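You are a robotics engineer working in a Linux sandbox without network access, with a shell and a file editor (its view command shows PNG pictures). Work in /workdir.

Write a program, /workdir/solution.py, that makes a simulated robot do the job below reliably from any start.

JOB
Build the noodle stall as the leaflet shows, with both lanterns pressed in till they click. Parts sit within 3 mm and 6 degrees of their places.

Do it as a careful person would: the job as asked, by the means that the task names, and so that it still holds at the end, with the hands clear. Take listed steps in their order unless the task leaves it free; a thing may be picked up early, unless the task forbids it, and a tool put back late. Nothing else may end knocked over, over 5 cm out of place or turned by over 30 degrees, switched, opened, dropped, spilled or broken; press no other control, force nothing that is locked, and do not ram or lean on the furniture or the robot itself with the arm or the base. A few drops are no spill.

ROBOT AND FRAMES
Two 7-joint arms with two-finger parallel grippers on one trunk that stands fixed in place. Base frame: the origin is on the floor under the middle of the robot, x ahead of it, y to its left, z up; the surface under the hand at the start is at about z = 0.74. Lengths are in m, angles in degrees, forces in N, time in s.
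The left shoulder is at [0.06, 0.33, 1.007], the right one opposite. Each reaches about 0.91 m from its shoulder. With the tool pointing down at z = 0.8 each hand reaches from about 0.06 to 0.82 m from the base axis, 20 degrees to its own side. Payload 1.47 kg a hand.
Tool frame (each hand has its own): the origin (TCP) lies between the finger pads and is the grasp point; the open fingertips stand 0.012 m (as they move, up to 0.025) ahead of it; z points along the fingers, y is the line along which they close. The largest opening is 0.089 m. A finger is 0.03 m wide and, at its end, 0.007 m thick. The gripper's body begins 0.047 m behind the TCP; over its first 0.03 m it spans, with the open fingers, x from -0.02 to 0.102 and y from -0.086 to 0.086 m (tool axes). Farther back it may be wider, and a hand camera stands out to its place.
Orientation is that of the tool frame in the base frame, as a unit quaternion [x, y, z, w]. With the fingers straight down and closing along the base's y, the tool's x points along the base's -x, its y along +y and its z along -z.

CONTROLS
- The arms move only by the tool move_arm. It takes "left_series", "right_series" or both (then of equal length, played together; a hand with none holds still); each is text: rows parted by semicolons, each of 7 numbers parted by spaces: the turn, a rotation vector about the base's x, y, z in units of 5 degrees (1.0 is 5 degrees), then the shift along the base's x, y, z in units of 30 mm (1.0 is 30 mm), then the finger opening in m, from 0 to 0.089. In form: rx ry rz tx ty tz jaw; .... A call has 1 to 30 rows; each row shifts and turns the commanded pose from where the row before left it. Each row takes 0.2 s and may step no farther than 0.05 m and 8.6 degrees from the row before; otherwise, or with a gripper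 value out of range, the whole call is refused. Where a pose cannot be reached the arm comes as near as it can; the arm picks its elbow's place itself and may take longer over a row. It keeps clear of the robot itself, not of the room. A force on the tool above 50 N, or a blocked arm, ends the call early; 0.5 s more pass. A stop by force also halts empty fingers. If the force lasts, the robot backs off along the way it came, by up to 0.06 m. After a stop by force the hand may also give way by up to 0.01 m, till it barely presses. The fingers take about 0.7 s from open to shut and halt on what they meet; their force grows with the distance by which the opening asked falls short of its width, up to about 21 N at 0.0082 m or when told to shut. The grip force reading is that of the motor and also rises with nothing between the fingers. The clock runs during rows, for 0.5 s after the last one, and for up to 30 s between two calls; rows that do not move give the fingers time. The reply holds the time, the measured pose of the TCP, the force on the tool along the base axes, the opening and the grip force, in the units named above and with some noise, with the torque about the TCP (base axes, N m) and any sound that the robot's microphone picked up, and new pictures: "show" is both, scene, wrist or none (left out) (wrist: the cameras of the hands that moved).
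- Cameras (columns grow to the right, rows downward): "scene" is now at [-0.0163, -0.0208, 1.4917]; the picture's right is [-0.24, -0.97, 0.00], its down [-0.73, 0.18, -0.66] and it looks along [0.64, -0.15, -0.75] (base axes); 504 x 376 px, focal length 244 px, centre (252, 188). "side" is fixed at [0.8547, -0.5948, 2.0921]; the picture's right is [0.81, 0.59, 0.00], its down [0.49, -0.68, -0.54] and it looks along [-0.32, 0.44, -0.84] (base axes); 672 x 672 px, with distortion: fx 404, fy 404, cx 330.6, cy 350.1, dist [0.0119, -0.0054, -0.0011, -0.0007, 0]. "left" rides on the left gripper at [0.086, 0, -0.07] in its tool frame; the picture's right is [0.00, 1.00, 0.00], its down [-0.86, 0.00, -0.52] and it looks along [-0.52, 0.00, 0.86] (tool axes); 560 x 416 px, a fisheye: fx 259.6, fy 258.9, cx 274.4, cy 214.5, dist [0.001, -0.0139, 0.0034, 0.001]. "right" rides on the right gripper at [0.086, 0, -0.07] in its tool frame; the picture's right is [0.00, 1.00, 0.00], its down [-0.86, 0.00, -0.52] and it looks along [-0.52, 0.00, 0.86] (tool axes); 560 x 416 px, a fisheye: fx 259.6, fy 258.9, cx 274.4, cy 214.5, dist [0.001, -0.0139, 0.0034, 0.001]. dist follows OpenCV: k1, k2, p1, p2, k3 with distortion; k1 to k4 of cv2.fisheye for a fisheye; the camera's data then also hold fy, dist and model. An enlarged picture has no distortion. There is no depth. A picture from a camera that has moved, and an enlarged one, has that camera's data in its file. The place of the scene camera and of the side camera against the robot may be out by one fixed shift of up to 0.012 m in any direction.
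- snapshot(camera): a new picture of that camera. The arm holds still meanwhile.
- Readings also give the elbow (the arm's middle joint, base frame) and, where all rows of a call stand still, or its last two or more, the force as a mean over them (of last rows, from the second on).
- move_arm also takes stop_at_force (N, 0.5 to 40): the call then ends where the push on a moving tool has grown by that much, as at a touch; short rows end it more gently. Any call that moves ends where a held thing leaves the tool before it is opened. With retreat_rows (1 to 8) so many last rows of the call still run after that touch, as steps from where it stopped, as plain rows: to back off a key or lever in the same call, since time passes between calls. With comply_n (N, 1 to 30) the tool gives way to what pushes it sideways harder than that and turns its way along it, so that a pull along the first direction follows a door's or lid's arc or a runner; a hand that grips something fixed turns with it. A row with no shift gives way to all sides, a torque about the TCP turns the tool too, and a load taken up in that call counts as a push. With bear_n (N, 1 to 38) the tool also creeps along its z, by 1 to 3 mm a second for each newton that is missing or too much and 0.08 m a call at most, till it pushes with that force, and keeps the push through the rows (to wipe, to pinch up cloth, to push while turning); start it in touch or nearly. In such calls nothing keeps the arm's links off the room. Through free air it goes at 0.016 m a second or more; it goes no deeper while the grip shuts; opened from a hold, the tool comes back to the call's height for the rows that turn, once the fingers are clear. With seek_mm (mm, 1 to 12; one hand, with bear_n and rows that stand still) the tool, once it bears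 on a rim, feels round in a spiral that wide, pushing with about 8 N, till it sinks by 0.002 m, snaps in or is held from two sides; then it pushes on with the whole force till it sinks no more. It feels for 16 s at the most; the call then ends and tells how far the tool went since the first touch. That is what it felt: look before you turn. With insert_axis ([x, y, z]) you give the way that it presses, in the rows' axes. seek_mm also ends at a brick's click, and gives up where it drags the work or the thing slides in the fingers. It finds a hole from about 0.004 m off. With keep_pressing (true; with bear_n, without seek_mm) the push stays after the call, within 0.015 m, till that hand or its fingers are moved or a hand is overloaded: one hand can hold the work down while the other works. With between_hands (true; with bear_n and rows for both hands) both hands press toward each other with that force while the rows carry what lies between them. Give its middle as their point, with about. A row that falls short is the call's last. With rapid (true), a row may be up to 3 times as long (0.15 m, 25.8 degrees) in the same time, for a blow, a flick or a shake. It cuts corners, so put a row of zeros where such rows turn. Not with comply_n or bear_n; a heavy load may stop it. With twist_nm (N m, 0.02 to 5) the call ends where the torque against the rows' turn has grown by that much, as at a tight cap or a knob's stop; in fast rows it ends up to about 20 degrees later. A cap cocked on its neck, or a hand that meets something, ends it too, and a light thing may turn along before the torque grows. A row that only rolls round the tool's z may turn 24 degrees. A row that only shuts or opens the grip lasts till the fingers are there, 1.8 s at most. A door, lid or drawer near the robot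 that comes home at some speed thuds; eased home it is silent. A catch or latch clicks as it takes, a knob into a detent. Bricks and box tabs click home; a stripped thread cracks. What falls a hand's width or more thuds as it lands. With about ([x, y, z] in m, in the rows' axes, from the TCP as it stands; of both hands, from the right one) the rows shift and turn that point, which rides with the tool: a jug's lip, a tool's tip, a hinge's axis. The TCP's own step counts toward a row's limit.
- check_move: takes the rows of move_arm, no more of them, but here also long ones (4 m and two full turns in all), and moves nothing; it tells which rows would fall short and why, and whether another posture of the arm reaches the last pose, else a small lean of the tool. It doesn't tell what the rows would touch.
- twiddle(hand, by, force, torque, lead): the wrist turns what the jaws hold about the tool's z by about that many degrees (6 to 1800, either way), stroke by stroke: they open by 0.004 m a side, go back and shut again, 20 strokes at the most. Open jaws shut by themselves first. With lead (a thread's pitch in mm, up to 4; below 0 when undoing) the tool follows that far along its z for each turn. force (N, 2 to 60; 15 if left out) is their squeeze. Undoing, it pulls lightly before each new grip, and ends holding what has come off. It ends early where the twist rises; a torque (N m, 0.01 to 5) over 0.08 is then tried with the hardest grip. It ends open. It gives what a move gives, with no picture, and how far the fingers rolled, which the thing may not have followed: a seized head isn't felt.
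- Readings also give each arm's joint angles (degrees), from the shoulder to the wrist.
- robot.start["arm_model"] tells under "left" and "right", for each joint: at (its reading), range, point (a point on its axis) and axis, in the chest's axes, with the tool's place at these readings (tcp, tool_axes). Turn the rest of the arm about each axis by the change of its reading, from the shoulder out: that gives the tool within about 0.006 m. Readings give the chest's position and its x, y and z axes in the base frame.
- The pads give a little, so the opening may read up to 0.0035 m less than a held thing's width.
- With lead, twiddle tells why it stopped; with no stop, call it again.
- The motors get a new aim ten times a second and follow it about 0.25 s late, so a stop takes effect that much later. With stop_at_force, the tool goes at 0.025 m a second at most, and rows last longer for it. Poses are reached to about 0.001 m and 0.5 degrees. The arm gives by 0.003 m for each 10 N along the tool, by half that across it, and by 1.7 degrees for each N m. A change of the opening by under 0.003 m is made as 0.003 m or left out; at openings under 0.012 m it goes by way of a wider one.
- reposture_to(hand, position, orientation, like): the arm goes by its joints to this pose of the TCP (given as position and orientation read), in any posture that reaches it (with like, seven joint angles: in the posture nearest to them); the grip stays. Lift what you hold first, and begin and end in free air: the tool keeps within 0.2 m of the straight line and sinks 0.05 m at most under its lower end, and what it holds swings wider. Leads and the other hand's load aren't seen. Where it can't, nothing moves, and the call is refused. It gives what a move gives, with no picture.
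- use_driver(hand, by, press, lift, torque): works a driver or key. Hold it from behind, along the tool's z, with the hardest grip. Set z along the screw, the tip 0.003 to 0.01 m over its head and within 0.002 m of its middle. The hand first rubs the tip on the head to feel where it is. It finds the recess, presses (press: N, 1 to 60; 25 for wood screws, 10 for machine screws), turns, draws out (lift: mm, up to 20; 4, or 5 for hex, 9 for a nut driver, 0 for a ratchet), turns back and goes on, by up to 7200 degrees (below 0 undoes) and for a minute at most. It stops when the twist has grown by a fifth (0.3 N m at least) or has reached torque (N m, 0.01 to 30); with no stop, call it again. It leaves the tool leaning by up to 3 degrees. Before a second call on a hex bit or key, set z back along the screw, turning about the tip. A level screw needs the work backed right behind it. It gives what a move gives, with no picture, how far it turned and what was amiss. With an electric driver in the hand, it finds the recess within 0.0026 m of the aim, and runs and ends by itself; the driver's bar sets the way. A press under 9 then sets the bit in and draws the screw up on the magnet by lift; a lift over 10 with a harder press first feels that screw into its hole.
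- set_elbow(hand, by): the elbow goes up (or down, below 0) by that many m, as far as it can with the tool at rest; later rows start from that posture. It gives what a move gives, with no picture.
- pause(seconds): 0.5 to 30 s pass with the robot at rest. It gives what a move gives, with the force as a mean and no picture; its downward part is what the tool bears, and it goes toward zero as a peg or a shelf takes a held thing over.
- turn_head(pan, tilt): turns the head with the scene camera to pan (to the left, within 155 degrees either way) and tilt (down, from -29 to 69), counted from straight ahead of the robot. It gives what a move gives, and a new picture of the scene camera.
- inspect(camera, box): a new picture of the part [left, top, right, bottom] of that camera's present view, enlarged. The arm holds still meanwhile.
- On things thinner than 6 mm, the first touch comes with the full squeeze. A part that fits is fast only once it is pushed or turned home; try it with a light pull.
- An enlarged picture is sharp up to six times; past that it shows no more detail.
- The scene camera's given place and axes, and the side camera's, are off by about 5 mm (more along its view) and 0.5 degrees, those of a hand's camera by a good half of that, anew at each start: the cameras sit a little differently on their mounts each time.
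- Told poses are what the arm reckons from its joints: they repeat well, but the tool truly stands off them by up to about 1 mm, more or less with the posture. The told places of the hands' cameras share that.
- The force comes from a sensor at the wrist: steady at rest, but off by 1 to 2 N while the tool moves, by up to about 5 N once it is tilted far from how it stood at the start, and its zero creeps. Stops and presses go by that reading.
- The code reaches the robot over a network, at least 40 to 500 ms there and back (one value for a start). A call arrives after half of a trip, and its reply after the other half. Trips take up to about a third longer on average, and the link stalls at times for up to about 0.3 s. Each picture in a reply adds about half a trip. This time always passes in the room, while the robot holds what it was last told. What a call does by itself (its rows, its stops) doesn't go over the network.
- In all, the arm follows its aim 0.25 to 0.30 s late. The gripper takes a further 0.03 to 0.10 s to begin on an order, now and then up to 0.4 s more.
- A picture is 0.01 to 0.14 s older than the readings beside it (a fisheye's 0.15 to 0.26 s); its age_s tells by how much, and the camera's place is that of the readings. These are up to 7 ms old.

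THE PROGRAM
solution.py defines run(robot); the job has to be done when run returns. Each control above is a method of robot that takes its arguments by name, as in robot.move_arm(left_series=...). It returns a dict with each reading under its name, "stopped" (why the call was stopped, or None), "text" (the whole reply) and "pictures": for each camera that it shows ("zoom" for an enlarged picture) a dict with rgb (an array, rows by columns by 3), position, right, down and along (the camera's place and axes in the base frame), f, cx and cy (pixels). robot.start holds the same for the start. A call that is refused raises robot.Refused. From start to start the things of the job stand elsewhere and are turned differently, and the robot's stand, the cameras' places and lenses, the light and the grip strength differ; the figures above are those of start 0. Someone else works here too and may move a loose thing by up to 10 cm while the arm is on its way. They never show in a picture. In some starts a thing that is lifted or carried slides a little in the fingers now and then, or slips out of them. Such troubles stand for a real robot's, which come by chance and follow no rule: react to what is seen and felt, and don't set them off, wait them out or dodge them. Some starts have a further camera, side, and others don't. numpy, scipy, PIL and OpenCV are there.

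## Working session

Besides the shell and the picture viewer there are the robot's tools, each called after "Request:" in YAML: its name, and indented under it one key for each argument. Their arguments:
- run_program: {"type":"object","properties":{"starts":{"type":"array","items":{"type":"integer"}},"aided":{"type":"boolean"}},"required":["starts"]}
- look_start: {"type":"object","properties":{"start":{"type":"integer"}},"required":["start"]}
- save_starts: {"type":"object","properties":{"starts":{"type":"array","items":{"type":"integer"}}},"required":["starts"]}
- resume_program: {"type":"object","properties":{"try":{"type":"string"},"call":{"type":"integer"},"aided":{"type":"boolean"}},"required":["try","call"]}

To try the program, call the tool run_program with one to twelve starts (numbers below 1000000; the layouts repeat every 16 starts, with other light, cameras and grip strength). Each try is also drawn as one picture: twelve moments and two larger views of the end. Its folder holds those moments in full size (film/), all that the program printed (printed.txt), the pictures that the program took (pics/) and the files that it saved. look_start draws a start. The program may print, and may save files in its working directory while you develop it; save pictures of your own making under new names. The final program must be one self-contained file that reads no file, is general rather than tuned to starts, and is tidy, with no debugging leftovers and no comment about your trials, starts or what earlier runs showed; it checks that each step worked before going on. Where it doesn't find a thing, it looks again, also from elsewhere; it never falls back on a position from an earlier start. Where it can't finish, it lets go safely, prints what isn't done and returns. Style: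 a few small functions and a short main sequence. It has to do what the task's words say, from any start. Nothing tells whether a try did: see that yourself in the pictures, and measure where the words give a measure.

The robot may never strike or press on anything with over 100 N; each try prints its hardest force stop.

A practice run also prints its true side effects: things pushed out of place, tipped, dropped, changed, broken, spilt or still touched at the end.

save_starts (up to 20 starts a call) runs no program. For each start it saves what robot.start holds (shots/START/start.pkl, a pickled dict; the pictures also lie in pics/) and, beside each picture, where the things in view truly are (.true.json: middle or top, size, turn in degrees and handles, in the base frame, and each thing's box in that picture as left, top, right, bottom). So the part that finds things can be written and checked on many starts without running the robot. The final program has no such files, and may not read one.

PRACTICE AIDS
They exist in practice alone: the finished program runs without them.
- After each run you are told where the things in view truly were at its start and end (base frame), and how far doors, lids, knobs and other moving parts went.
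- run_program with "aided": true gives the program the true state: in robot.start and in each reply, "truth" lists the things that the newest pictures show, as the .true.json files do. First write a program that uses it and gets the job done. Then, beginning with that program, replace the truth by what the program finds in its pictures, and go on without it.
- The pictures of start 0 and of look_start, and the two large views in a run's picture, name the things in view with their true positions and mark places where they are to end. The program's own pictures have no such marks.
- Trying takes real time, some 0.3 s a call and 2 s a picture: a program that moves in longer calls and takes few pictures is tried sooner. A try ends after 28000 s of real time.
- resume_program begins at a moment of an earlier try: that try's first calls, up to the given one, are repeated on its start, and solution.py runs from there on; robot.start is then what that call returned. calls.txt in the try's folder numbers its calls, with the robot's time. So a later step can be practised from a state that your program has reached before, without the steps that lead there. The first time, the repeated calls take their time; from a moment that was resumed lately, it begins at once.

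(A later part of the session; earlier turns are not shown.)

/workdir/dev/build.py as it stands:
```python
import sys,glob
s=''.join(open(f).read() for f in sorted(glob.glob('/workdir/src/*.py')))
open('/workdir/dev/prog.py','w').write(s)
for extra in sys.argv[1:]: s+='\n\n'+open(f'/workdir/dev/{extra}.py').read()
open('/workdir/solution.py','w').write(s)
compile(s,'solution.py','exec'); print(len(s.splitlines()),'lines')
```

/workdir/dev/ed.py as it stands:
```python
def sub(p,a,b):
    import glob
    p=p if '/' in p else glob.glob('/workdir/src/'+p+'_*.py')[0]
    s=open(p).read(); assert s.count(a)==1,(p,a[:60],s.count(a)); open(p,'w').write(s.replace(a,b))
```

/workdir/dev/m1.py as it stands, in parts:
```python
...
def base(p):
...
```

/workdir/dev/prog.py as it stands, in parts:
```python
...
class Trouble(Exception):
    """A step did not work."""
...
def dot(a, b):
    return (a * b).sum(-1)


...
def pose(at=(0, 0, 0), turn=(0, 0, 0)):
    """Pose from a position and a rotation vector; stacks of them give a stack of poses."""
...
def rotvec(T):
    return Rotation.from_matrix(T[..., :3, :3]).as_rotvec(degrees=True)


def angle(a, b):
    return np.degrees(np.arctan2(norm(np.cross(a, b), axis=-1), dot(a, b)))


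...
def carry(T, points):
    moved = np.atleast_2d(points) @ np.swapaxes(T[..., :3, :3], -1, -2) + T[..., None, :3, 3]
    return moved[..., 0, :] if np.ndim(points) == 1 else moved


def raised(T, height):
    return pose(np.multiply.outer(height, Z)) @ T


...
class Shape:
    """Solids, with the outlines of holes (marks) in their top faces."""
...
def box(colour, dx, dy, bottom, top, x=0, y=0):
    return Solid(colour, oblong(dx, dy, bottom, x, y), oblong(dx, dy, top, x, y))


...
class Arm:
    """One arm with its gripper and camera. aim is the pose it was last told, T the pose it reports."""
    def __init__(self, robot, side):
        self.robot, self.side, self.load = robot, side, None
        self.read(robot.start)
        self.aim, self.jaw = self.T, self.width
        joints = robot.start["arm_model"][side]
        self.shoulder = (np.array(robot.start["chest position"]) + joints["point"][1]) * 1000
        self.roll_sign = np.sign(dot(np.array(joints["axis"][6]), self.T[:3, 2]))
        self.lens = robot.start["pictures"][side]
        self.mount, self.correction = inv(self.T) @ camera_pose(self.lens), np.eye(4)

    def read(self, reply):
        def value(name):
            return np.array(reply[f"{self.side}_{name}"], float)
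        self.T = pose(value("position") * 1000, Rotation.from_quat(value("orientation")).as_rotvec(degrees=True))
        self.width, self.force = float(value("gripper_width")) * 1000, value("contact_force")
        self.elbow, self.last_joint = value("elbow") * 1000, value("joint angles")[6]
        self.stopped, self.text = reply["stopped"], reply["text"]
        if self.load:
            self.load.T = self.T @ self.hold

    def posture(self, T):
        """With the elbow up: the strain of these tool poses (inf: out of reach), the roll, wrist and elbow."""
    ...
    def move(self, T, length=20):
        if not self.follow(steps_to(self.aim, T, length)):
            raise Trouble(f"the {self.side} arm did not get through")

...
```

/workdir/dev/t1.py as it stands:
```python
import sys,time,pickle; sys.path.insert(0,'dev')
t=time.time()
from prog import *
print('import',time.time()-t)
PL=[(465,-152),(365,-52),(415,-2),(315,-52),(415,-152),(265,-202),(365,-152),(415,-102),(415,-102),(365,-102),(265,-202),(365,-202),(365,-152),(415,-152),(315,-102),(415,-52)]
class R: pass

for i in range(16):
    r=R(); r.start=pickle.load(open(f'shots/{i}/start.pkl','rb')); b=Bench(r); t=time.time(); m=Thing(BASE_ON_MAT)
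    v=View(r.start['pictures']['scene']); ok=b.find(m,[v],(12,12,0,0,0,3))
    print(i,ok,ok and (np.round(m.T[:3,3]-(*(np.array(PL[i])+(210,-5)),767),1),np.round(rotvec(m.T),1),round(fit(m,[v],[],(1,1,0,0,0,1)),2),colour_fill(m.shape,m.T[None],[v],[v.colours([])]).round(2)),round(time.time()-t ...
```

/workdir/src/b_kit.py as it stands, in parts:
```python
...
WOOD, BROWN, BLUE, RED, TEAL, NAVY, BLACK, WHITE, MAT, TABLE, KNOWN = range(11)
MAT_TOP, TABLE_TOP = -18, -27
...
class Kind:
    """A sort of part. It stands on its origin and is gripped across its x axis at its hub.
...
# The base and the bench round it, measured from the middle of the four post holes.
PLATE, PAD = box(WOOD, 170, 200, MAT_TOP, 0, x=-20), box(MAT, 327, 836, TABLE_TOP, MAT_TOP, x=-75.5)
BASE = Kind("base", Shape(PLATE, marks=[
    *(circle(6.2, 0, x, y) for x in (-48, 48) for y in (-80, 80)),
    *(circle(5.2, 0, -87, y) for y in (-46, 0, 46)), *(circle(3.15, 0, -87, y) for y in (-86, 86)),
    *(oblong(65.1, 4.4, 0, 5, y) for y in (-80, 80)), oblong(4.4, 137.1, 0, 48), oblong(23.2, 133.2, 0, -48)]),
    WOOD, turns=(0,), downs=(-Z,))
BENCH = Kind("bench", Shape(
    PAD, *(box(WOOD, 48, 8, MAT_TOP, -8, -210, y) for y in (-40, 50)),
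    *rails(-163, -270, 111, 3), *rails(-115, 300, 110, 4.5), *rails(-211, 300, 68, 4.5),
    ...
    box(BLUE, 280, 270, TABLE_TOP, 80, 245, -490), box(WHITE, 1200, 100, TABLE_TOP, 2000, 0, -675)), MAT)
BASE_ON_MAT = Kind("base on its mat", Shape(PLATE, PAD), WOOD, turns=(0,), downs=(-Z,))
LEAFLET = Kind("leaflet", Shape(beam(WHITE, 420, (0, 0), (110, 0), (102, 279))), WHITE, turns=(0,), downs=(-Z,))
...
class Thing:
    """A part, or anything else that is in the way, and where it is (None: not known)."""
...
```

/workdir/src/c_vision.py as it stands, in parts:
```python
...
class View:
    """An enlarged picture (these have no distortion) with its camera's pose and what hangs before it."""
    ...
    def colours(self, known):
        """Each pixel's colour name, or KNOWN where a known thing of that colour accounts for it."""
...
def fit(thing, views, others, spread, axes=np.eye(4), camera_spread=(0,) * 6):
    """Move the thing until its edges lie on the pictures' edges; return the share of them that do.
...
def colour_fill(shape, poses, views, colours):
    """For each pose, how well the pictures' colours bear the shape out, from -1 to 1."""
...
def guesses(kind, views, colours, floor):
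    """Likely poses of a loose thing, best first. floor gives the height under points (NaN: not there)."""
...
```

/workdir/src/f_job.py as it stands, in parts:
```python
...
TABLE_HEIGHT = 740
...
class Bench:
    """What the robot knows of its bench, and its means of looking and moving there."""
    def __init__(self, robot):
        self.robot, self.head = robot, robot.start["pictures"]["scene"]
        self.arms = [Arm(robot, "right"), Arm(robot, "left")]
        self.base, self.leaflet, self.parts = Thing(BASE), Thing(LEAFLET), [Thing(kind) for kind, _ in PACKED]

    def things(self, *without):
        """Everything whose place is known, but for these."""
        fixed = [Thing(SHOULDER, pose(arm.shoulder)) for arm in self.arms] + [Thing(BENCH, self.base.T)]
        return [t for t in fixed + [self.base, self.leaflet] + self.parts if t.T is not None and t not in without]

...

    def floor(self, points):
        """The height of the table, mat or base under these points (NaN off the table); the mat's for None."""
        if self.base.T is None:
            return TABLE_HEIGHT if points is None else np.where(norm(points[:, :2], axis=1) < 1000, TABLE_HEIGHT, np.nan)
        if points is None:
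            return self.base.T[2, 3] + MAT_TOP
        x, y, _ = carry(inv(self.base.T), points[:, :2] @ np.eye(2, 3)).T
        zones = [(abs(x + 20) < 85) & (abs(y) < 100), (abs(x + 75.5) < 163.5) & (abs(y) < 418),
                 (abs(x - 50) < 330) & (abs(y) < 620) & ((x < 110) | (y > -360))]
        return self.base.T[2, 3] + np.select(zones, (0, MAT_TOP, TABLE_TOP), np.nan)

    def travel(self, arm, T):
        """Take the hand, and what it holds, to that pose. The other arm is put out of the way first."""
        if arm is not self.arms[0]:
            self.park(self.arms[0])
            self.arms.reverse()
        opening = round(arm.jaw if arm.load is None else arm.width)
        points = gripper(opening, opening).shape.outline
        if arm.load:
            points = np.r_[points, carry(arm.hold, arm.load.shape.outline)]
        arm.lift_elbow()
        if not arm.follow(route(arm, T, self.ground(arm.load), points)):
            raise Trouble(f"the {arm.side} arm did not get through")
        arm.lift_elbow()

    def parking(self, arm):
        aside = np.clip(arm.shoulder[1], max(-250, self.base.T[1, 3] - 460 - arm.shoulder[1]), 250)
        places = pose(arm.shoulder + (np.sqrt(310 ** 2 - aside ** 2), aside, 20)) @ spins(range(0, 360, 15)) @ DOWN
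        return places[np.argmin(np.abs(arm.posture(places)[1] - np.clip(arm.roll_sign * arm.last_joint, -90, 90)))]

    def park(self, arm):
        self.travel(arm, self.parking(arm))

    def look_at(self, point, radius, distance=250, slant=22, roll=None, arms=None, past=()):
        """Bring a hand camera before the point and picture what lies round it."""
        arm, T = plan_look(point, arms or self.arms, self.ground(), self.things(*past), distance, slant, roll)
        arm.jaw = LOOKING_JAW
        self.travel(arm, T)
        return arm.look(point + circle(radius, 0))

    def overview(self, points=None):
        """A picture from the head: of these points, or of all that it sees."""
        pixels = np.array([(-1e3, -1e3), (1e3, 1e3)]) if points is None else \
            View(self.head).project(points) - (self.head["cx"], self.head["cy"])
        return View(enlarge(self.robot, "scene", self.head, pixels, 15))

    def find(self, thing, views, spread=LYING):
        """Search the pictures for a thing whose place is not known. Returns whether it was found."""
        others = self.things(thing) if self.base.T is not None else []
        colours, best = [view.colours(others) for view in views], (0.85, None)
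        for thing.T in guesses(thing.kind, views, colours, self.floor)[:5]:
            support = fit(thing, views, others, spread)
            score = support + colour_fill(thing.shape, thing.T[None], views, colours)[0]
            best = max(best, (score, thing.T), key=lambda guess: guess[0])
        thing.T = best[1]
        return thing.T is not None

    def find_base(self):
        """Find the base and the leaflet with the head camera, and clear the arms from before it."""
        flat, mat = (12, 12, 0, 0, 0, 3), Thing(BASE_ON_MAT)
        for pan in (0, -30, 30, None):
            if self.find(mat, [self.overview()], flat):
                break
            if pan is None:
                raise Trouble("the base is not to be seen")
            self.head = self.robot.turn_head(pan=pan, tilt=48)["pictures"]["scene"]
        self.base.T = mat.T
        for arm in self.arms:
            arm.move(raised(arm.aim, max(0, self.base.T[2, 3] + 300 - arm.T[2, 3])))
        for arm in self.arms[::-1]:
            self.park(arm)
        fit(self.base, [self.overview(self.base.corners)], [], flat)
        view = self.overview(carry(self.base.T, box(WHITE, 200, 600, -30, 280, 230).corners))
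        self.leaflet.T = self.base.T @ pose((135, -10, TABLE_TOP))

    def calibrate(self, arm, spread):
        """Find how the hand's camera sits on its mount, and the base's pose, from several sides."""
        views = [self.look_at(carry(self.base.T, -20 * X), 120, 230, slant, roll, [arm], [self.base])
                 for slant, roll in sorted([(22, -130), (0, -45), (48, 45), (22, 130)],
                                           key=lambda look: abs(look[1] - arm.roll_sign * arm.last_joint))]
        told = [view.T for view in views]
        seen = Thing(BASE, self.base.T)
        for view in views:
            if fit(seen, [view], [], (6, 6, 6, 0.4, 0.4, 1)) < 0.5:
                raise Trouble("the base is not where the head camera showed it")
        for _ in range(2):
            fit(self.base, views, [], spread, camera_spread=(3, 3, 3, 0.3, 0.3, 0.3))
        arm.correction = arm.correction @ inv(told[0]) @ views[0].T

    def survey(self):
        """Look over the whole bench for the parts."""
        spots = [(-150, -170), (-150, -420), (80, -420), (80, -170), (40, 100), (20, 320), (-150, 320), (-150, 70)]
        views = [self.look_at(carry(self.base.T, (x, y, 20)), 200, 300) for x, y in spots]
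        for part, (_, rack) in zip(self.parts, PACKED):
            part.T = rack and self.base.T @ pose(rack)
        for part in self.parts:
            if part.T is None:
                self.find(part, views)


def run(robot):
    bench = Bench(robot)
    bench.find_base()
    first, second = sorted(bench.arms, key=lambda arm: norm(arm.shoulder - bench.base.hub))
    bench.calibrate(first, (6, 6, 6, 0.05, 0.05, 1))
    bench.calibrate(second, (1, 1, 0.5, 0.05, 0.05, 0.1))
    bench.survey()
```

```bash
cd /workdir && python3 - <<'E'
import sys; sys.path.insert(0,'dev')
from ed import sub
sub('b','''BASE_ON_MAT = Kind("base on its mat", Shape(PLATE, PAD), WOOD, turns=(0,), downs=(-Z,))''','''BASE_ON_MAT = Kind("base", Shape(PLATE, *(box(MAT, 170, 40, TABLE_TOP, MAT_TOP, -20, y) for y in (-125, 125))),
                   WOOD, turns=(0,), downs=(-Z,))''')
sub('b','''PLATE, PAD = box(WOOD, 170, 200, MAT_TOP, 0, x=-20), box(MAT, 327, 836, TABLE_TOP, MAT_TOP, x=-75.5)''','''PLATE = box(WOOD, 170, 200, MAT_TOP, 0, x=-20)''')
sub('b','''    PAD, *(box(WOOD, 48''','''    box(MAT, 327, 836, TABLE_TOP, MAT_TOP, x=-75.5),
    *(box(WOOD, 48''')
s=open('src/f_job.py').read()
a=s.index('    def find_base(self):'); b=s.index('    def calibrate')
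s=s[:a]+'''    def find_base(self):
        """Find the base with the head camera, turning the head if need be."""
        for pan in (None, 0, -30, 30):
            if pan is not None:
                self.head = self.robot.turn_head(pan=pan, tilt=48)["pictures"]["scene"]
            view = self.overview()
            for self.base.T in guesses(BASE_ON_MAT, [view], [view.colours([])], self.floor)[:3]:
                close = self.overview(self.base.corners)
                if fit(self.base, [close], [], (10, 10, 0, 0, 0, 4)) > 0.55:
                    return
            self.base.T = None
        raise Trouble("the base is not to be seen")

    def find_leaflet(self):
        """Clear the arms from before the head camera and find the leaflet, which stands behind the base."""
        for arm in self.arms:
            arm.move(raised(arm.aim, max(0, self.base.T[2, 3] + 300 - arm.T[2, 3])))
        for arm in self.arms[::-1]:
            self.park(arm)
        view = self.overview(carry(self.base.T, box(WHITE, 200, 600, -30, 280, 230).corners))
        self.leaflet.T = self.base.T @ pose((135, -10, TABLE_TOP))

'''+s[b:]
s=s.replace("    bench.find_base()\n","    bench.find_base()\n    bench.find_leaflet()\n")
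s=s.replace("others = self.things(thing) if self.base.T is not None else []","others = self.things(thing)")
s=s.replace('''        if arm is not self.arms[0]:
            self.park(self.arms[0])
            self.arms.reverse()
''','''        if self.busy not in (arm, None):
            self.park(self.busy)
        self.busy = arm
        self.arms.sort(key=lambda other: other is not arm)
''')
s=s.replace('''        self.travel(arm, self.parking(arm))
''','''        self.travel(arm, self.parking(arm))
        self.busy = None
''')
s=s.replace('self.arms = [Arm(robot, "right"), Arm(robot, "left")]','self.arms, self.busy = [Arm(robot, "right"), Arm(robot, "left")], None')
open('src/f_job.py','w').write(s)
s=open('dev/t1.py').read()
s=s[:s.index("for i in range(16)")]+'''
for i in range(16):
    r=R(); r.start=pickle.load(open(f'shots/{i}/start.pkl','rb')); b=Bench(r); t=time.time(); m=b.base
    v=View(r.start['pictures']['scene']); c=[v.colours([])]; print(i,end=' ')
    for T in guesses(BASE_ON_MAT,[v],c,b.floor)[:2]:
        m.T=T; f=colour_fill(BASE_ON_MAT.shape,T[None],[v],c)[0]; s=fit(m,[v],[],(10,10,0,0,0,4))
        print(np.round(m.T[:2,3]-(np.array(PL[i])+(210,-5))),rotvec(m.T)[2].round(1),round(f,2),round(s,2),end=' | ')
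    print()
'''
open('dev/t1.py','w').write(s)
E
python3 dev/build.py; python3 dev/t1.py
```

```text
939 lines
import 0.5539391040802002
0 [-24.  -4.] -0.9 0.79 0.93 | [-413.  -52.] -11.9 0.66 0.43 | 
1 [12. -4.] -0.1 0.81 0.88 | [-328. -218.] -86.8 0.48 0.39 | 
2 [ -4. -14.] 0.8 0.73 0.92 | [-362. -193.] -0.5 0.63 0.52 | 
3 [-2. -5.] 0.1 0.83 0.97 | [-1. -4.] 13.9 0.76 0.66 | 
4 [19. -5.] 0.2 0.78 0.9 | [-340.  -80.] -3.3 0.64 0.45 | 
5 [4. 9.] -0.1 0.81 0.93 | [7. 6.] -3.6 0.73 0.84 | 
6 [-8. 11.] 0.4 0.72 0.85 | [-304.   30.] -49.3 0.45 0.38 | 
7 [-2.  4.] 0.5 0.76 0.97 | [-362. -109.] -2.2 0.65 0.45 | 
8 [-18.  -8.] -0.2 0.8 0.91 | [-374. -118.] -2.0 0.65 0.56 | 
9 [-6.  8.] 0.4 0.83 0.87 | [-12.  12.] 13.7 0.7 0.67 | 
10 [-12. -14.] 0.0 0.69 0.91 | [-10. -20.] -19.1 0.6 0.61 | 
11 [ -5. -10.] -0.4 0.79 0.85 | [-31.   8.] 45.4 0.65 0.5 | 
12 [13. -4.] -0.5 0.82 0.93 | [13. -4.] -0.4 0.81 0.9 | 
13 [ 3. -5.] 0.0 0.71 0.93 | [-361.    8.] -0.9 0.65 0.57 | 
14 [ 5. -3.] -0.5 0.81 0.88 | [  0. -30.] -72.7 0.61 0.57 | 
15 [-18.   8.] -0.3 0.74 0.94 | [-19.   8.] -0.2 0.72 0.94 | 
```

```bash
cd /workdir && python3 - <<'E'
import sys; sys.path.insert(0,'dev')
from ed import sub
sub('f','''            view = self.overview()
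            for self.base.T in guesses(BASE_ON_MAT, [view], [view.colours([])], self.floor)[:3]:
                close = self.overview(self.base.corners)
                if fit(self.base, [close], [], (10, 10, 0, 0, 0, 4)) > 0.55:
                    return
            self.base.T = None
        raise Trouble("the base is not to be seen")
''','''            self.base.T = self.spot_base(self.overview())
            if self.base.T is not None:
                return
        raise Trouble("the base is not to be seen")

    def spot_base(self, view):
        poses = guesses(BASE_ON_MAT, [view], [view.colours([])], lambda points: self.floor(points, TABLE_HEIGHT))
        return best_fit(BASE, poses, [view], (10, 10, 0, 0, 0, 4), 0.6)
''')
sub('f','''    def floor(self, points):
        """The height of the table, mat or base under these points (NaN off the table); the mat's for None."""
        if self.base.T is None:
            return TABLE_HEIGHT if points is None else np.where(norm(points[:, :2], axis=1) < 1000, TABLE_HEIGHT, np.nan)
''','''    def floor(self, points, level=None):
        """The height of the table, mat or base under these points (NaN off the table); the mat's for None."""
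        if level:
            return level if points is None else np.where(norm(points[:, :2], axis=1) < 1000, level, np.nan)
''')
sub('f','''        views = [self.look_at(carry''','''        self.base.T = self.spot_base(self.look_at(carry(self.base.T, -20 * X), 150, 280, arms=[arm], past=[self.base])) if spread[0] > 3 else self.base.T
        views = [self.look_at(carry''')
open('src/c_vision.py','a').write('''

def best_fit(kind, poses, views, spread, least):
    """Fit from each of these poses; the best outcome, or None if too few edges bear it out."""
    trials = [Thing(kind, T) for T in poses]
    supports = [fit(trial, views, [], spread) for trial in trials]
    return trials[np.argmax(supports)].T if max(supports, default=0) > least else None
''')
E
cat > dev/debug.py <<'E'
# ======================================================= DEVELOPMENT ONLY
import pickle, time, traceback
np.set_printoptions(precision=2, suppress=True, linewidth=200)
_LOG = dict(views=[], fits=[], finds=[]); _S = dict(clock=0, t0=time.time(), bench=None, depth=0, zoom=0)
def _say(*a): print(f"[{_S['clock']:.0f}|{time.time()-_S['t0']:.0f}]", *a)
def _rel(T):
    B = _S['bench'].base.T
    T = T if B is None else inv(B) @ T
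    return f"{T[:3,3]} tilt {min(angle(T[:3,2],Z),angle(T[:3,2],-Z)):.1f} yaw {np.degrees(np.arctan2(T[1,0],T[0,0])):.1f}"
def _wrap(owner, name):
    def deco(f):
        old = owner[name] if isinstance(owner, dict) else getattr(owner, name)
        new = lambda *a, **k: f(old, *a, **k)
        owner.__setitem__(name, new) if isinstance(owner, dict) else setattr(owner, name, new)
    return deco
_G = globals()
def _state(things): return [(t.kind.name, t.T.copy()) for t in things if t.T is not None]
@_wrap(Bench, '__init__')
def _(old, s, robot): _S['bench'] = s; old(s, robot)
@_wrap(Arm, 'read')
def _(old, s, reply):
    old(s, reply); _S['clock'] = reply['clock']; s.reply = reply
    extra = [l for l in reply['text'].split('\n') if not l.startswith(('clock', 'left_', 'right_', 'chest', 'head'))]
    if reply['stopped'] or extra: _say('   ', s.side, 'stopped:', reply['stopped'], '|', ' / '.join(extra)[:260])
@_wrap(Arm, 'follow')
def _(old, s, path, **k):
    ok = old(s, path, **k)
    if not ok and not k: _say('    follow failed', s.side, 'want', _rel(path[-1]), 'at', _rel(s.T), s.reply[s.side + '_joint angles'], s.force)
    return ok
@_wrap(Arm, 'lift_elbow')
def _(old, s):
    d = s.posture(s.T)[3] - s.elbow; old(s)
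    if d[2] > 40: _say('    elbow', s.side, d, '->', s.posture(s.T)[3] - s.elbow, s.reply[s.side + '_joint angles'])
@_wrap(_G, 'enlarge')
def _(old, robot, camera, *a):
    p = old(robot, camera, *a); p['n'] = _S['zoom']; _S['zoom'] += 1; return p
@_wrap(View, '__init__')
def _(old, s, picture, *a):
    old(s, picture, *a); s.n = picture.get('n')
    if s.n is not None:
        _LOG['views'].append(dict(picture={k: v for k, v in picture.items() if k != 'rgb'}, correction=a[0] if a else np.eye(4),
                                  tool=s.screens[0].T if s.screens else None, width=[round(x.width) for x in _S['bench'].arms if s.screens and x.T is s.screens[0].T]))
@_wrap(_G, 'fit')
def _(old, thing, views, others, spread, *a, **k):
    T0 = thing.T.copy(); cams = [v.T.copy() for v in views]; r = old(thing, views, others, spread, *a, **k)
    if not _S['depth']:
        _LOG['fits'].append(dict(kind=thing.kind.name, T0=T0, T=thing.T.copy(), views=[v.n for v in views], cams=cams, others=_state(others), spread=spread, a=a, k=k, r=r))
        d = inv(T0) @ thing.T
        _say(f"  fit#{len(_LOG['fits'])-1}", thing.kind.name, [v.n for v in views], f"{r:.2f}", 'moved', carry(thing.T, thing.kind.hub) - carry(T0, thing.kind.hub), rotvec(thing.T @ inv(T0)))
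    return r
@_wrap(Bench, 'find')
def _(old, s, thing, views, *a):
    others = _state(s.things(thing)); _S['depth'] += 1
    try: r = old(s, thing, views, *a)
    finally: _S['depth'] -= 1
    _LOG['finds'].append(dict(kind=thing.kind.name, T=thing.T, views=[v.n for v in views], others=others))
    _say(f"  find#{len(_LOG['finds'])-1}", thing.kind.name, [v.n for v in views], r and _rel(thing.T)); return r
@_wrap(_G, 'best_fit')
def _(old, *a):
    _S['depth'] += 1
    try: return old(*a)
    finally: _S['depth'] -= 1
@_wrap(Bench, 'calibrate')
def _(old, s, arm, *a):
    old(s, arm, *a); _say('calibrated', arm.side, arm.correction[:3, 3], rotvec(arm.correction), 'base', s.base.T[:3, 3], rotvec(s.base.T), 'mount', arm.mount[:3, 3])
@_wrap(_G, 'run')
def _(old, robot):
    try: old(robot)
    except Exception: traceback.print_exc(file=__import__('sys').stdout)
    finally:
        _LOG['end'] = _state(_S['bench'].things()) if _S['bench'].base.T is not None else []
        pickle.dump(_LOG, open('log.pkl', 'wb')); _say('end')
E
python3 dev/build.py debug
```

```text
1014 linesTraceback (most recent call last):
  File "<stdin>", line 28, in <module>
  File "/workdir/dev/ed.py", line 4, in sub
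    s=open(p).read(); assert s.count(a)==1,(p,a[:60],s.count(a)); open(p,'w').write(s.replace(a,b))
                             ^^^^^^^^^^^^^
AssertionError: ('/workdir/src/f_job.py', '        views = [self.look_at(carry', 2)
```

Request:
run_program:
  starts: [0,2,5,12]

```text
start 0: the program crashed; ended at 0 s after 0 calls; force stops 0; side effects: none; picture: runs/009_start0/film.png
truly, at the start (base frame, m): stall post middle [0.73, -0.322, 0.817], turned -90.0 degrees; stall post middle [0.73, -0.382, 0.817], turned -90.0 degrees; stall post middle [0.73, -0.442, 0.817], turned -90.0 degrees; stall post middle [0.73, -0.502, 0.817], turned -90.0 degrees; peg stool middle [0.672, -0.404, 0.77], turned -91.0 degrees; peg stool middle [0.778, -0.344, 0.761], turned -42.0 degrees; peg stool middle [0.553, -0.587, 0.761], turned -111.0 degrees; menu wall middle [0.56, 0.143, 0.803], turned -90.0 degrees; window wall middle [0.512, 0.193, 0.788], turned -90.0 degrees; window wall middle [0.512, 0.093, 0.788], turned -90.0 degrees; counter block middle [0.541, -0.13, 0.775], turned 89.0 degrees; counter plank middle [0.465, -0.152, 0.762], turned -90.0 degrees; noodle pot middle [0.417, -0.136, 0.755], turned 30.0 degrees; gable beam middle [0.596, -0.364, 0.774], turned 151.0 degrees; gable beam middle [0.448, -0.363, 0.774], turned -26.0 degrees; shop curtain middle [0.512, -0.427, 0.77], turned -90.0 degrees
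truly, at the end (base frame, m): stall post middle [0.73, -0.322, 0.817], turned -90.0 degrees; stall post middle [0.73, -0.382, 0.817], turned -90.0 degrees; stall post middle [0.73, -0.442, 0.817], turned -90.0 degrees; stall post middle [0.73, -0.502, 0.817], turned -90.0 degrees; peg stool middle [0.672, -0.404, 0.77], turned -91.0 degrees; peg stool middle [0.778, -0.344, 0.761], turned -42.0 degrees; peg stool middle [0.553, -0.587, 0.761], turned -111.0 degrees; menu wall middle [0.56, 0.143, 0.803], turned -90.0 degrees; window wall middle [0.512, 0.193, 0.788], turned -90.0 degrees; window wall middle [0.512, 0.093, 0.788], turned -90.0 degrees; counter block middle [0.541, -0.13, 0.775], turned 89.0 degrees; counter plank middle [0.465, -0.152, 0.762], turned -90.0 degrees; noodle pot middle [0.417, -0.136, 0.755], turned 30.0 degrees; gable beam middle [0.596, -0.364, 0.774], turned 151.0 degrees; gable beam middle [0.448, -0.363, 0.774], turned -26.0 degrees; shop curtain middle [0.512, -0.427, 0.77], turned -90.0 degrees
Traceback (most recent call last):
  File "solution.py", line 1000, in <module>
    @_wrap(_G, 'best_fit')
     ~~~~~^^^^^^^^^^^^^^^^
  File "solution.py", line 954, in deco
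    old = owner[name] if isinstance(owner, dict) else getattr(owner, name)
          ~~~~~^^^^^^
KeyError: 'best_fit'

start 2: the program crashed; ended at 0 s after 0 calls; force stops 0; side effects: none; picture: runs/009_start2/film.png
truly, at the start (base frame, m): stall post middle [0.68, -0.172, 0.817], turned -90.0 degrees; stall post middle [0.68, -0.232, 0.817], turned -90.0 degrees; stall post middle [0.68, -0.292, 0.817], turned -90.0 degrees; stall post middle [0.68, -0.352, 0.817], turned -90.0 degrees; peg stool middle [0.736, -0.25, 0.749], turned 74.0 degrees; peg stool middle [0.807, -0.282, 0.761], turned -1.0 degrees; peg stool middle [0.652, -0.402, 0.77], turned 108.0 degrees; menu wall middle [0.51, 0.293, 0.803], turned -90.0 degrees; window wall middle [0.462, 0.343, 0.788], turned -90.0 degrees; window wall middle [0.462, 0.243, 0.788], turned -90.0 degrees; counter block middle [0.52, 0.123, 0.775], turned -175.0 degrees; counter plank middle [0.415, -0.002, 0.762], turned -90.0 degrees; noodle pot middle [0.422, -0.208, 0.764], turned 81.0 degrees; gable beam middle [0.565, -0.232, 0.774], turned 0.0 degrees; gable beam middle [0.515, -0.194, 0.774], turned 16.0 degrees; shop curtain middle [0.462, -0.277, 0.77], turned -90.0 degrees
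truly, at the end (base frame, m): stall post middle [0.68, -0.172, 0.817], turned -90.0 degrees; stall post middle [0.68, -0.232, 0.817], turned -90.0 degrees; stall post middle [0.68, -0.292, 0.817], turned -90.0 degrees; stall post middle [0.68, -0.352, 0.817], turned -90.0 degrees; peg stool middle [0.736, -0.25, 0.749], turned 74.0 degrees; peg stool middle [0.807, -0.282, 0.761], turned -1.0 degrees; peg stool middle [0.652, -0.402, 0.77], turned 108.0 degrees; menu wall middle [0.51, 0.293, 0.803], turned -90.0 degrees; window wall middle [0.462, 0.343, 0.788], turned -90.0 degrees; window wall middle [0.462, 0.243, 0.788], turned -90.0 degrees; counter block middle [0.52, 0.123, 0.775], turned -175.0 degrees; counter plank middle [0.415, -0.002, 0.762], turned -90.0 degrees; noodle pot middle [0.422, -0.208, 0.764], turned 81.0 degrees; gable beam middle [0.565, -0.232, 0.774], turned 0.0 degrees; gable beam middle [0.515, -0.194, 0.774], turned 16.0 degrees; shop curtain middle [0.462, -0.277, 0.77], turned -90.0 degrees
Traceback (most recent call last):
  File "solution.py", line 1000, in <module>
    @_wrap(_G, 'best_fit')
     ~~~~~^^^^^^^^^^^^^^^^
  File "solution.py", line 954, in deco
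    old = owner[name] if isinstance(owner, dict) else getattr(owner, name)
          ~~~~~^^^^^^
KeyError: 'best_fit'

start 5: the program crashed; ended at 0 s after 0 calls; force stops 0; side effects: none; picture: runs/009_start5/film.png
truly, at the start (base frame, m): stall post middle [0.53, -0.372, 0.817], turned -90.0 degrees; stall post middle [0.53, -0.432, 0.817], turned -90.0 degrees; stall post middle [0.53, -0.492, 0.817], turned -90.0 degrees; stall post middle [0.53, -0.552, 0.817], turned -90.0 degrees; peg stool middle [0.489, -0.373, 0.77], turned -19.0 degrees; peg stool middle [0.651, -0.517, 0.761], turned -69.0 degrees; peg stool middle [0.547, -0.62, 0.77], turned -47.0 degrees; menu wall middle [0.36, 0.093, 0.803], turned -90.0 degrees; window wall middle [0.312, 0.143, 0.788], turned -90.0 degrees; window wall middle [0.312, 0.043, 0.788], turned -90.0 degrees; counter block middle [0.324, -0.202, 0.775], turned -90.0 degrees; counter plank middle [0.265, -0.202, 0.762], turned -90.0 degrees; noodle pot middle [0.274, -0.421, 0.764], turned 101.0 degrees; gable beam middle [0.415, -0.432, 0.774], turned 0.0 degrees; gable beam middle [0.365, -0.432, 0.774], turned 0.0 degrees; shop curtain middle [0.312, -0.477, 0.77], turned -90.0 degrees
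truly, at the end (base frame, m): stall post middle [0.53, -0.372, 0.817], turned -90.0 degrees; stall post middle [0.53, -0.432, 0.817], turned -90.0 degrees; stall post middle [0.53, -0.492, 0.817], turned -90.0 degrees; stall post middle [0.53, -0.552, 0.817], turned -90.0 degrees; peg stool middle [0.489, -0.373, 0.77], turned -19.0 degrees; peg stool middle [0.651, -0.517, 0.761], turned -69.0 degrees; peg stool middle [0.547, -0.62, 0.77], turned -47.0 degrees; menu wall middle [0.36, 0.093, 0.803], turned -90.0 degrees; window wall middle [0.312, 0.143, 0.788], turned -90.0 degrees; window wall middle [0.312, 0.043, 0.788], turned -90.0 degrees; counter block middle [0.324, -0.202, 0.775], turned -90.0 degrees; counter plank middle [0.265, -0.202, 0.762], turned -90.0 degrees; noodle pot middle [0.274, -0.421, 0.764], turned 101.0 degrees; gable beam middle [0.415, -0.432, 0.774], turned 0.0 degrees; gable beam middle [0.365, -0.432, 0.774], turned 0.0 degrees; shop curtain middle [0.312, -0.477, 0.77], turned -90.0 degrees
Traceback (most recent call last):
  File "solution.py", line 1000, in <module>
    @_wrap(_G, 'best_fit')
     ~~~~~^^^^^^^^^^^^^^^^
  File "solution.py", line 954, in deco
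    old = owner[name] if isinstance(owner, dict) else getattr(owner, name)
          ~~~~~^^^^^^
KeyError: 'best_fit'

start 12: the program crashed; ended at 0 s after 0 calls; force stops 0; side effects: none; picture: runs/009_start12/film.png
truly, at the start (base frame, m): stall post middle [0.63, -0.322, 0.817], turned -90.0 degrees; stall post middle [0.63, -0.382, 0.817], turned -90.0 degrees; stall post middle [0.63, -0.442, 0.817], turned -90.0 degrees; stall post middle [0.63, -0.502, 0.817], turned -90.0 degrees; peg stool middle [0.663, -0.343, 0.77], turned -86.0 degrees; peg stool middle [0.581, -0.342, 0.77], turned 70.0 degrees; peg stool middle [0.443, -0.547, 0.77], turned -152.0 degrees; menu wall middle [0.46, 0.143, 0.803], turned -90.0 degrees; window wall middle [0.412, 0.193, 0.788], turned -90.0 degrees; window wall middle [0.412, 0.093, 0.788], turned -90.0 degrees; counter block middle [0.417, -0.183, 0.775], turned 93.0 degrees; counter plank middle [0.365, -0.152, 0.762], turned -90.0 degrees; noodle pot middle [0.312, -0.287, 0.751], turned 87.0 degrees; gable beam middle [0.515, -0.382, 0.774], turned 0.0 degrees; gable beam middle [0.465, -0.382, 0.774], turned 0.0 degrees; shop curtain middle [0.412, -0.427, 0.77], turned -90.0 degrees
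truly, at the end (base frame, m): stall post middle [0.63, -0.322, 0.817], turned -90.0 degrees; stall post middle [0.63, -0.382, 0.817], turned -90.0 degrees; stall post middle [0.63, -0.442, 0.817], turned -90.0 degrees; stall post middle [0.63, -0.502, 0.817], turned -90.0 degrees; peg stool middle [0.663, -0.343, 0.77], turned -86.0 degrees; peg stool middle [0.581, -0.342, 0.77], turned 70.0 degrees; peg stool middle [0.443, -0.547, 0.77], turned -152.0 degrees; menu wall middle [0.46, 0.143, 0.803], turned -90.0 degrees; window wall middle [0.412, 0.193, 0.788], turned -90.0 degrees; window wall middle [0.412, 0.093, 0.788], turned -90.0 degrees; counter block middle [0.417, -0.183, 0.775], turned 93.0 degrees; counter plank middle [0.365, -0.152, 0.762], turned -90.0 degrees; noodle pot middle [0.312, -0.287, 0.751], turned 87.0 degrees; gable beam middle [0.515, -0.382, 0.774], turned 0.0 degrees; gable beam middle [0.465, -0.382, 0.774], turned 0.0 degrees; shop curtain middle [0.412, -0.427, 0.77], turned -90.0 degrees
Traceback (most recent call last):
  File "solution.py", line 1000, in <module>
    @_wrap(_G, 'best_fit')
     ~~~~~^^^^^^^^^^^^^^^^
  File "solution.py", line 954, in deco
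    old = owner[name] if isinstance(owner, dict) else getattr(owner, name)
          ~~~~~^^^^^^
KeyError: 'best_fit'
```

```bash
cd /workdir && python3 - <<'E'
import sys; sys.path.insert(0,'dev')
from ed import sub
open('src/c_vision.py','a').write('''

def best_fit(kind, poses, views, spread, least):
    """Fit from each of these poses; the best outcome, or None if too few edges bear it out."""
    trials = [Thing(kind, T) for T in poses]
    supports = [fit(trial, views, [], spread) for trial in trials]
    return trials[np.argmax(supports)].T if max(supports, default=0) > least else None
''')
s=open('src/f_job.py').read()
a=s.index('    def calibrate'); b=s.index('    def survey')
s=s[:a]+'''    def calibrate(self, arm, spread):
        """Find how the hand's camera sits on its mount, and the base's pose, from several sides."""
        looks = [(22, -130), (0, -45), (48, 45), (22, 130)][::1 if arm.roll < 0 else -1]
        views = []
        for slant, roll in looks:
            view = self.look_at(carry(self.base.T, -20 * X), 135, 240, slant, roll, [arm], [self.base])
            seen = self.spot_base(view)
            if seen is not None:
                self.base.T = seen if spread[0] > 3 else self.base.T
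                views.append(view)
        if len(views) < 2:
            raise Trouble(f"the {arm.side} hand's camera does not show the base")
        told = views[0].T
        for _ in range(3):
            fit(self.base, views, [], spread, camera_spread=(3, 3, 3, 0.3, 0.3, 0.3))
        arm.correction = inv(told) @ views[0].T

'''+s[b:]
s=s.replace("arm.roll_sign * arm.last_joint","arm.roll")
open('src/f_job.py','w').write(s)
s=open('src/e_plan.py').read().replace("arm.roll_sign * arm.last_joint","arm.roll"); open('src/e_plan.py','w').write(s)
sub('d','''        self.read(robot.start)
        self.aim, self.jaw = self.T, self.width
        joints = robot.start["arm_model"][side]
        self.shoulder = (np.array(robot.start["chest position"]) + joints["point"][1]) * 1000
        self.roll_sign = np.sign(dot(np.array(joints["axis"][6]), self.T[:3, 2]))
''','''        joints = robot.start["arm_model"][side]
        self.shoulder = (np.array(robot.start["chest position"]) + joints["point"][1]) * 1000
        self.roll_sign = np.sign(np.dot(joints["axis"][6], joints["tool_axes"][2]))
        self.read(robot.start)
        self.aim, self.jaw = self.T, self.width
''')
sub('d','''self.elbow, self.last_joint = value("elbow") * 1000, value("joint angles")[6]''','''self.elbow, self.roll = value("elbow") * 1000, self.roll_sign * value("joint angles")[6]''')
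sub('f','''self.floor(points, TABLE_HEIGHT))
        return best_fit(BASE, poses, [view], (10, 10, 0, 0, 0, 4), 0.6)''','''self.floor(points, TABLE_HEIGHT))
        return best_fit(BASE, poses, [view], (8, 8, 5, 0, 0, 4), 0.6)''')
open('dev/build.py','a').write('''
import runpy; runpy.run_path('/workdir/solution.py')
''')
E
cat > dev/mock.py <<'E'
# kinematic stand-in for the robot, for checking the planners without pictures
import sys,time,pickle; sys.path.insert(0,'/workdir/dev')
import prog as P; from prog import *
np.set_printoptions(precision=1,suppress=True,linewidth=200)
PL=[(465,-152),(365,-52),(415,-2),(315,-52),(415,-152),(265,-202),(365,-152),(415,-102),(415,-102),(365,-102),(265,-202),(365,-202),(365,-152),(415,-152),(315,-102),(415,-52)]
class R: pass
def follow(s,path,**k):
    r=np.unwrap(s.posture(np.array([s.T,*path]))[1],period=360); s.roll=r[-1]+360*round((s.roll-r[0])/360); s.T=s.aim=path[-1]; s.rows=getattr(s,'rows',0)+len(path); s.top=max(p[2,3] for p in path)
    if s.load: s.load.T=s.T@s.hold
    return True
Arm.follow=follow; Arm.lift_elbow=lambda s:None; Arm.look=lambda s,*a:None
def make(i):
    r=R(); r.start=pickle.load(open(f'/workdir/shots/{i}/start.pkl','rb')); b=Bench(r)
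    b.base.T=pose((*(np.array(PL[i])+(210,-5)),767)); b.overview=lambda *a:None
    return b
if __name__=='__main__':
  for i in (0,2,5,12):
    b=make(i); t=time.time(); b.find_leaflet(); print(i,[(a.side,a.T[:3,3],round(a.roll)) for a in b.arms])
    for arm in list(b.arms):
        for sl,ro in [(22, -130), (0, -45), (48, 45), (22, 130)]:
            b.look_at(carry(b.base.T,-20*X),135,240,sl,ro,[arm],[b.base]); print('  ',arm.side,arm.T[:3,3]-b.base.T[:3,3],round(angle(arm.T[:3,2],-Z)),round(arm.roll),round(arm.top-767),arm.rows,round(time.time()-t,1))
    for x,y in [(-150, -170), (-150, -420), (80, -420), (80, -170), (40, 100), (20, 320), (-150, 320), (-150, 70)]:
        b.look_at(carry(b.base.T,(x,y,20)),200,300); arm=b.busy;  print('  s',arm.side,arm.T[:3,3]-b.base.T[:3,3],round(angle(arm.T[:3,2],-Z)),round(arm.roll),end=';')
    print()
E
python3 dev/build.py debug && python3 dev/mock.py 2>&1 | cut -c1-420
```

```text
1024 lines
0 [('right', array([ 243.3, -579.9, 1027.1]), -84), ('left', array([ 243.3,  580.1, 1027.1]), 84)]
   right [-27.5   4.  150.9] 0 -133 260 54 0.4
   right [-30.  -21.1 149.3] 12 -40 151 74 0.6
   right [-15.5 -70.3 133.7] 25 48 149 95 0.8
   right [-21.9  -8.3 150.9] 0 121 151 108 1.0
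   left [-79.4   6.4 138.4] 25 -120 260 64 1.3
   left [-76.5  -0.8 139.8] 25 -59 140 76 1.5
   left [-87.8  -6.4 134.5] 25 59 140 97 1.6
   left [-27.3  60.7 137.8] 25 131 138 110 1.8
  s left [-177.7  -96.6  212.8] 25 109;  s right [-172.4 -442.9  226.1] 0 104;  s right [  27.1 -426.5  221.6] 12 100;  s right [  34.8 -179.6  223.3] 12 109;  s right [  5.6  69.1 223.3] 12 100;  s right [-52.3 292.4 213.6] 25 112;  s right [-176.9  292.4  224.9] 12 113;  s right [-149.7   37.9  226.1] 0 114;
2 [('right', array([ 338.1, -467. , 1027. ]), -86), ('left', array([ 243.3,  579.9, 1027. ]), 84)]
   right [-27.4   1.3 150.9] 0 -134 260 50 0.4
   right [-49.1 -49.1 139.9] 25 -56 151 72 0.6
   right [ 17.3 -59.5 133.8] 25 53 140 94 0.8
   right [-19.4  -7.4 150.9] 0 120 151 107 1.0
   left [-21.    8.3 150.6] 0 -121 260 58 1.3
   left [-76.1   1.  140. ] 25 -59 151 78 1.5
   left [-75.9 -39.8 134.3] 25 43 140 98 1.7
   left [-27.8  -3.1 150.6] 0 133 151 114 1.9
  s left [-181.8 -171.1  225.8] 0 127;  s left [-165.  -309.3  195.7] 40 91;  s right [  35.3 -428.7  223.3] 12 99;  s right [  45.6 -199.9  223.3] 12 89;  s right [ 19.   52.  221.6] 12 93;  s right [-69.1 251.2 195.3] 40 74;  s right [-197.   268.   216.2] 25 86;  s right [-127.6   48.5  226. ] 0 85;
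5 [('right', array([ 243.3, -580.1, 1027. ]), 96), ('left', array([ 243.3,  579.9, 1027. ]), 84)]
   right [-27.    4.3 151. ] 0 -132 260 60 0.4
   right [-29.8 -21.7 149.3] 12 -43 151 80 0.6
   right [ 15.4 -61.8 133.4] 25 47 149 102 0.8
   right [-22.3  -7.8 151. ] 0 121 151 115 0.9
   left [-17.9   7.  150.6] 0 -128 260 69 1.2
   left [-69.5  28.3 139.6] 25 -46 151 91 1.4
   left [-78.4 -37.8 133.8] 25 45 140 111 1.6
   left [-27.3   0.2 150.6] 0 126 151 127 1.8
  s left [-136.7  -93.2  213. ] 25 130;  s right [-177.5 -435.6  226.2] 0 97;  s right [  57.5 -442.2  226.2] 0 101;  s right [  71.6 -200.5  226.2] 0 96;  s right [ 48.   69.4 226.2] 0 98;  s right [ 35.6 292.5 226.2] 0 103;  s right [-127.8  297.5  226.2] 0 101;  s right [-142.    39.4  226.2] 0 106;
12 [('right', array([ 243.3, -580. , 1026.9]), 96), ('left', array([ 243.3,  580. , 1026.9]), 84)]
   right [-25.4   4.4 151.5] 0 -130 260 58 0.4
   right [-31.4 -22.  149.6] 12 -54 151 76 0.6
   right [ 39.  -37.4 134.6] 25 50 150 98 0.7
   right [-22.9  -6.4 151.5] 0 124 151 114 0.9
   left [-49.3   7.5 147.8] 12 -128 260 64 1.2
   left [-43.7  -0.  148.9] 12 -53 149 78 1.4
   left [-78.5 -38.2 133.7] 25 53 149 101 1.6
   left [-27.5  29.4 147.7] 12 129 148 116 1.8
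  s left [-181.3 -127.   221.3] 12 122;  s right [-172.5 -440.7  226.6] 0 97;  s right [  63.6 -445.8  226.6] 0 95;  s right [  78.7 -200.6  226.6] 0 87;  s right [ 54.2  72.9 226.6] 0 83;  s right [  3.4 276.  223.5] 12 87;  s right [-124.2  303.6  226.6] 0 81;  s right [-129.3   47.5  226.6] 0 75;
```

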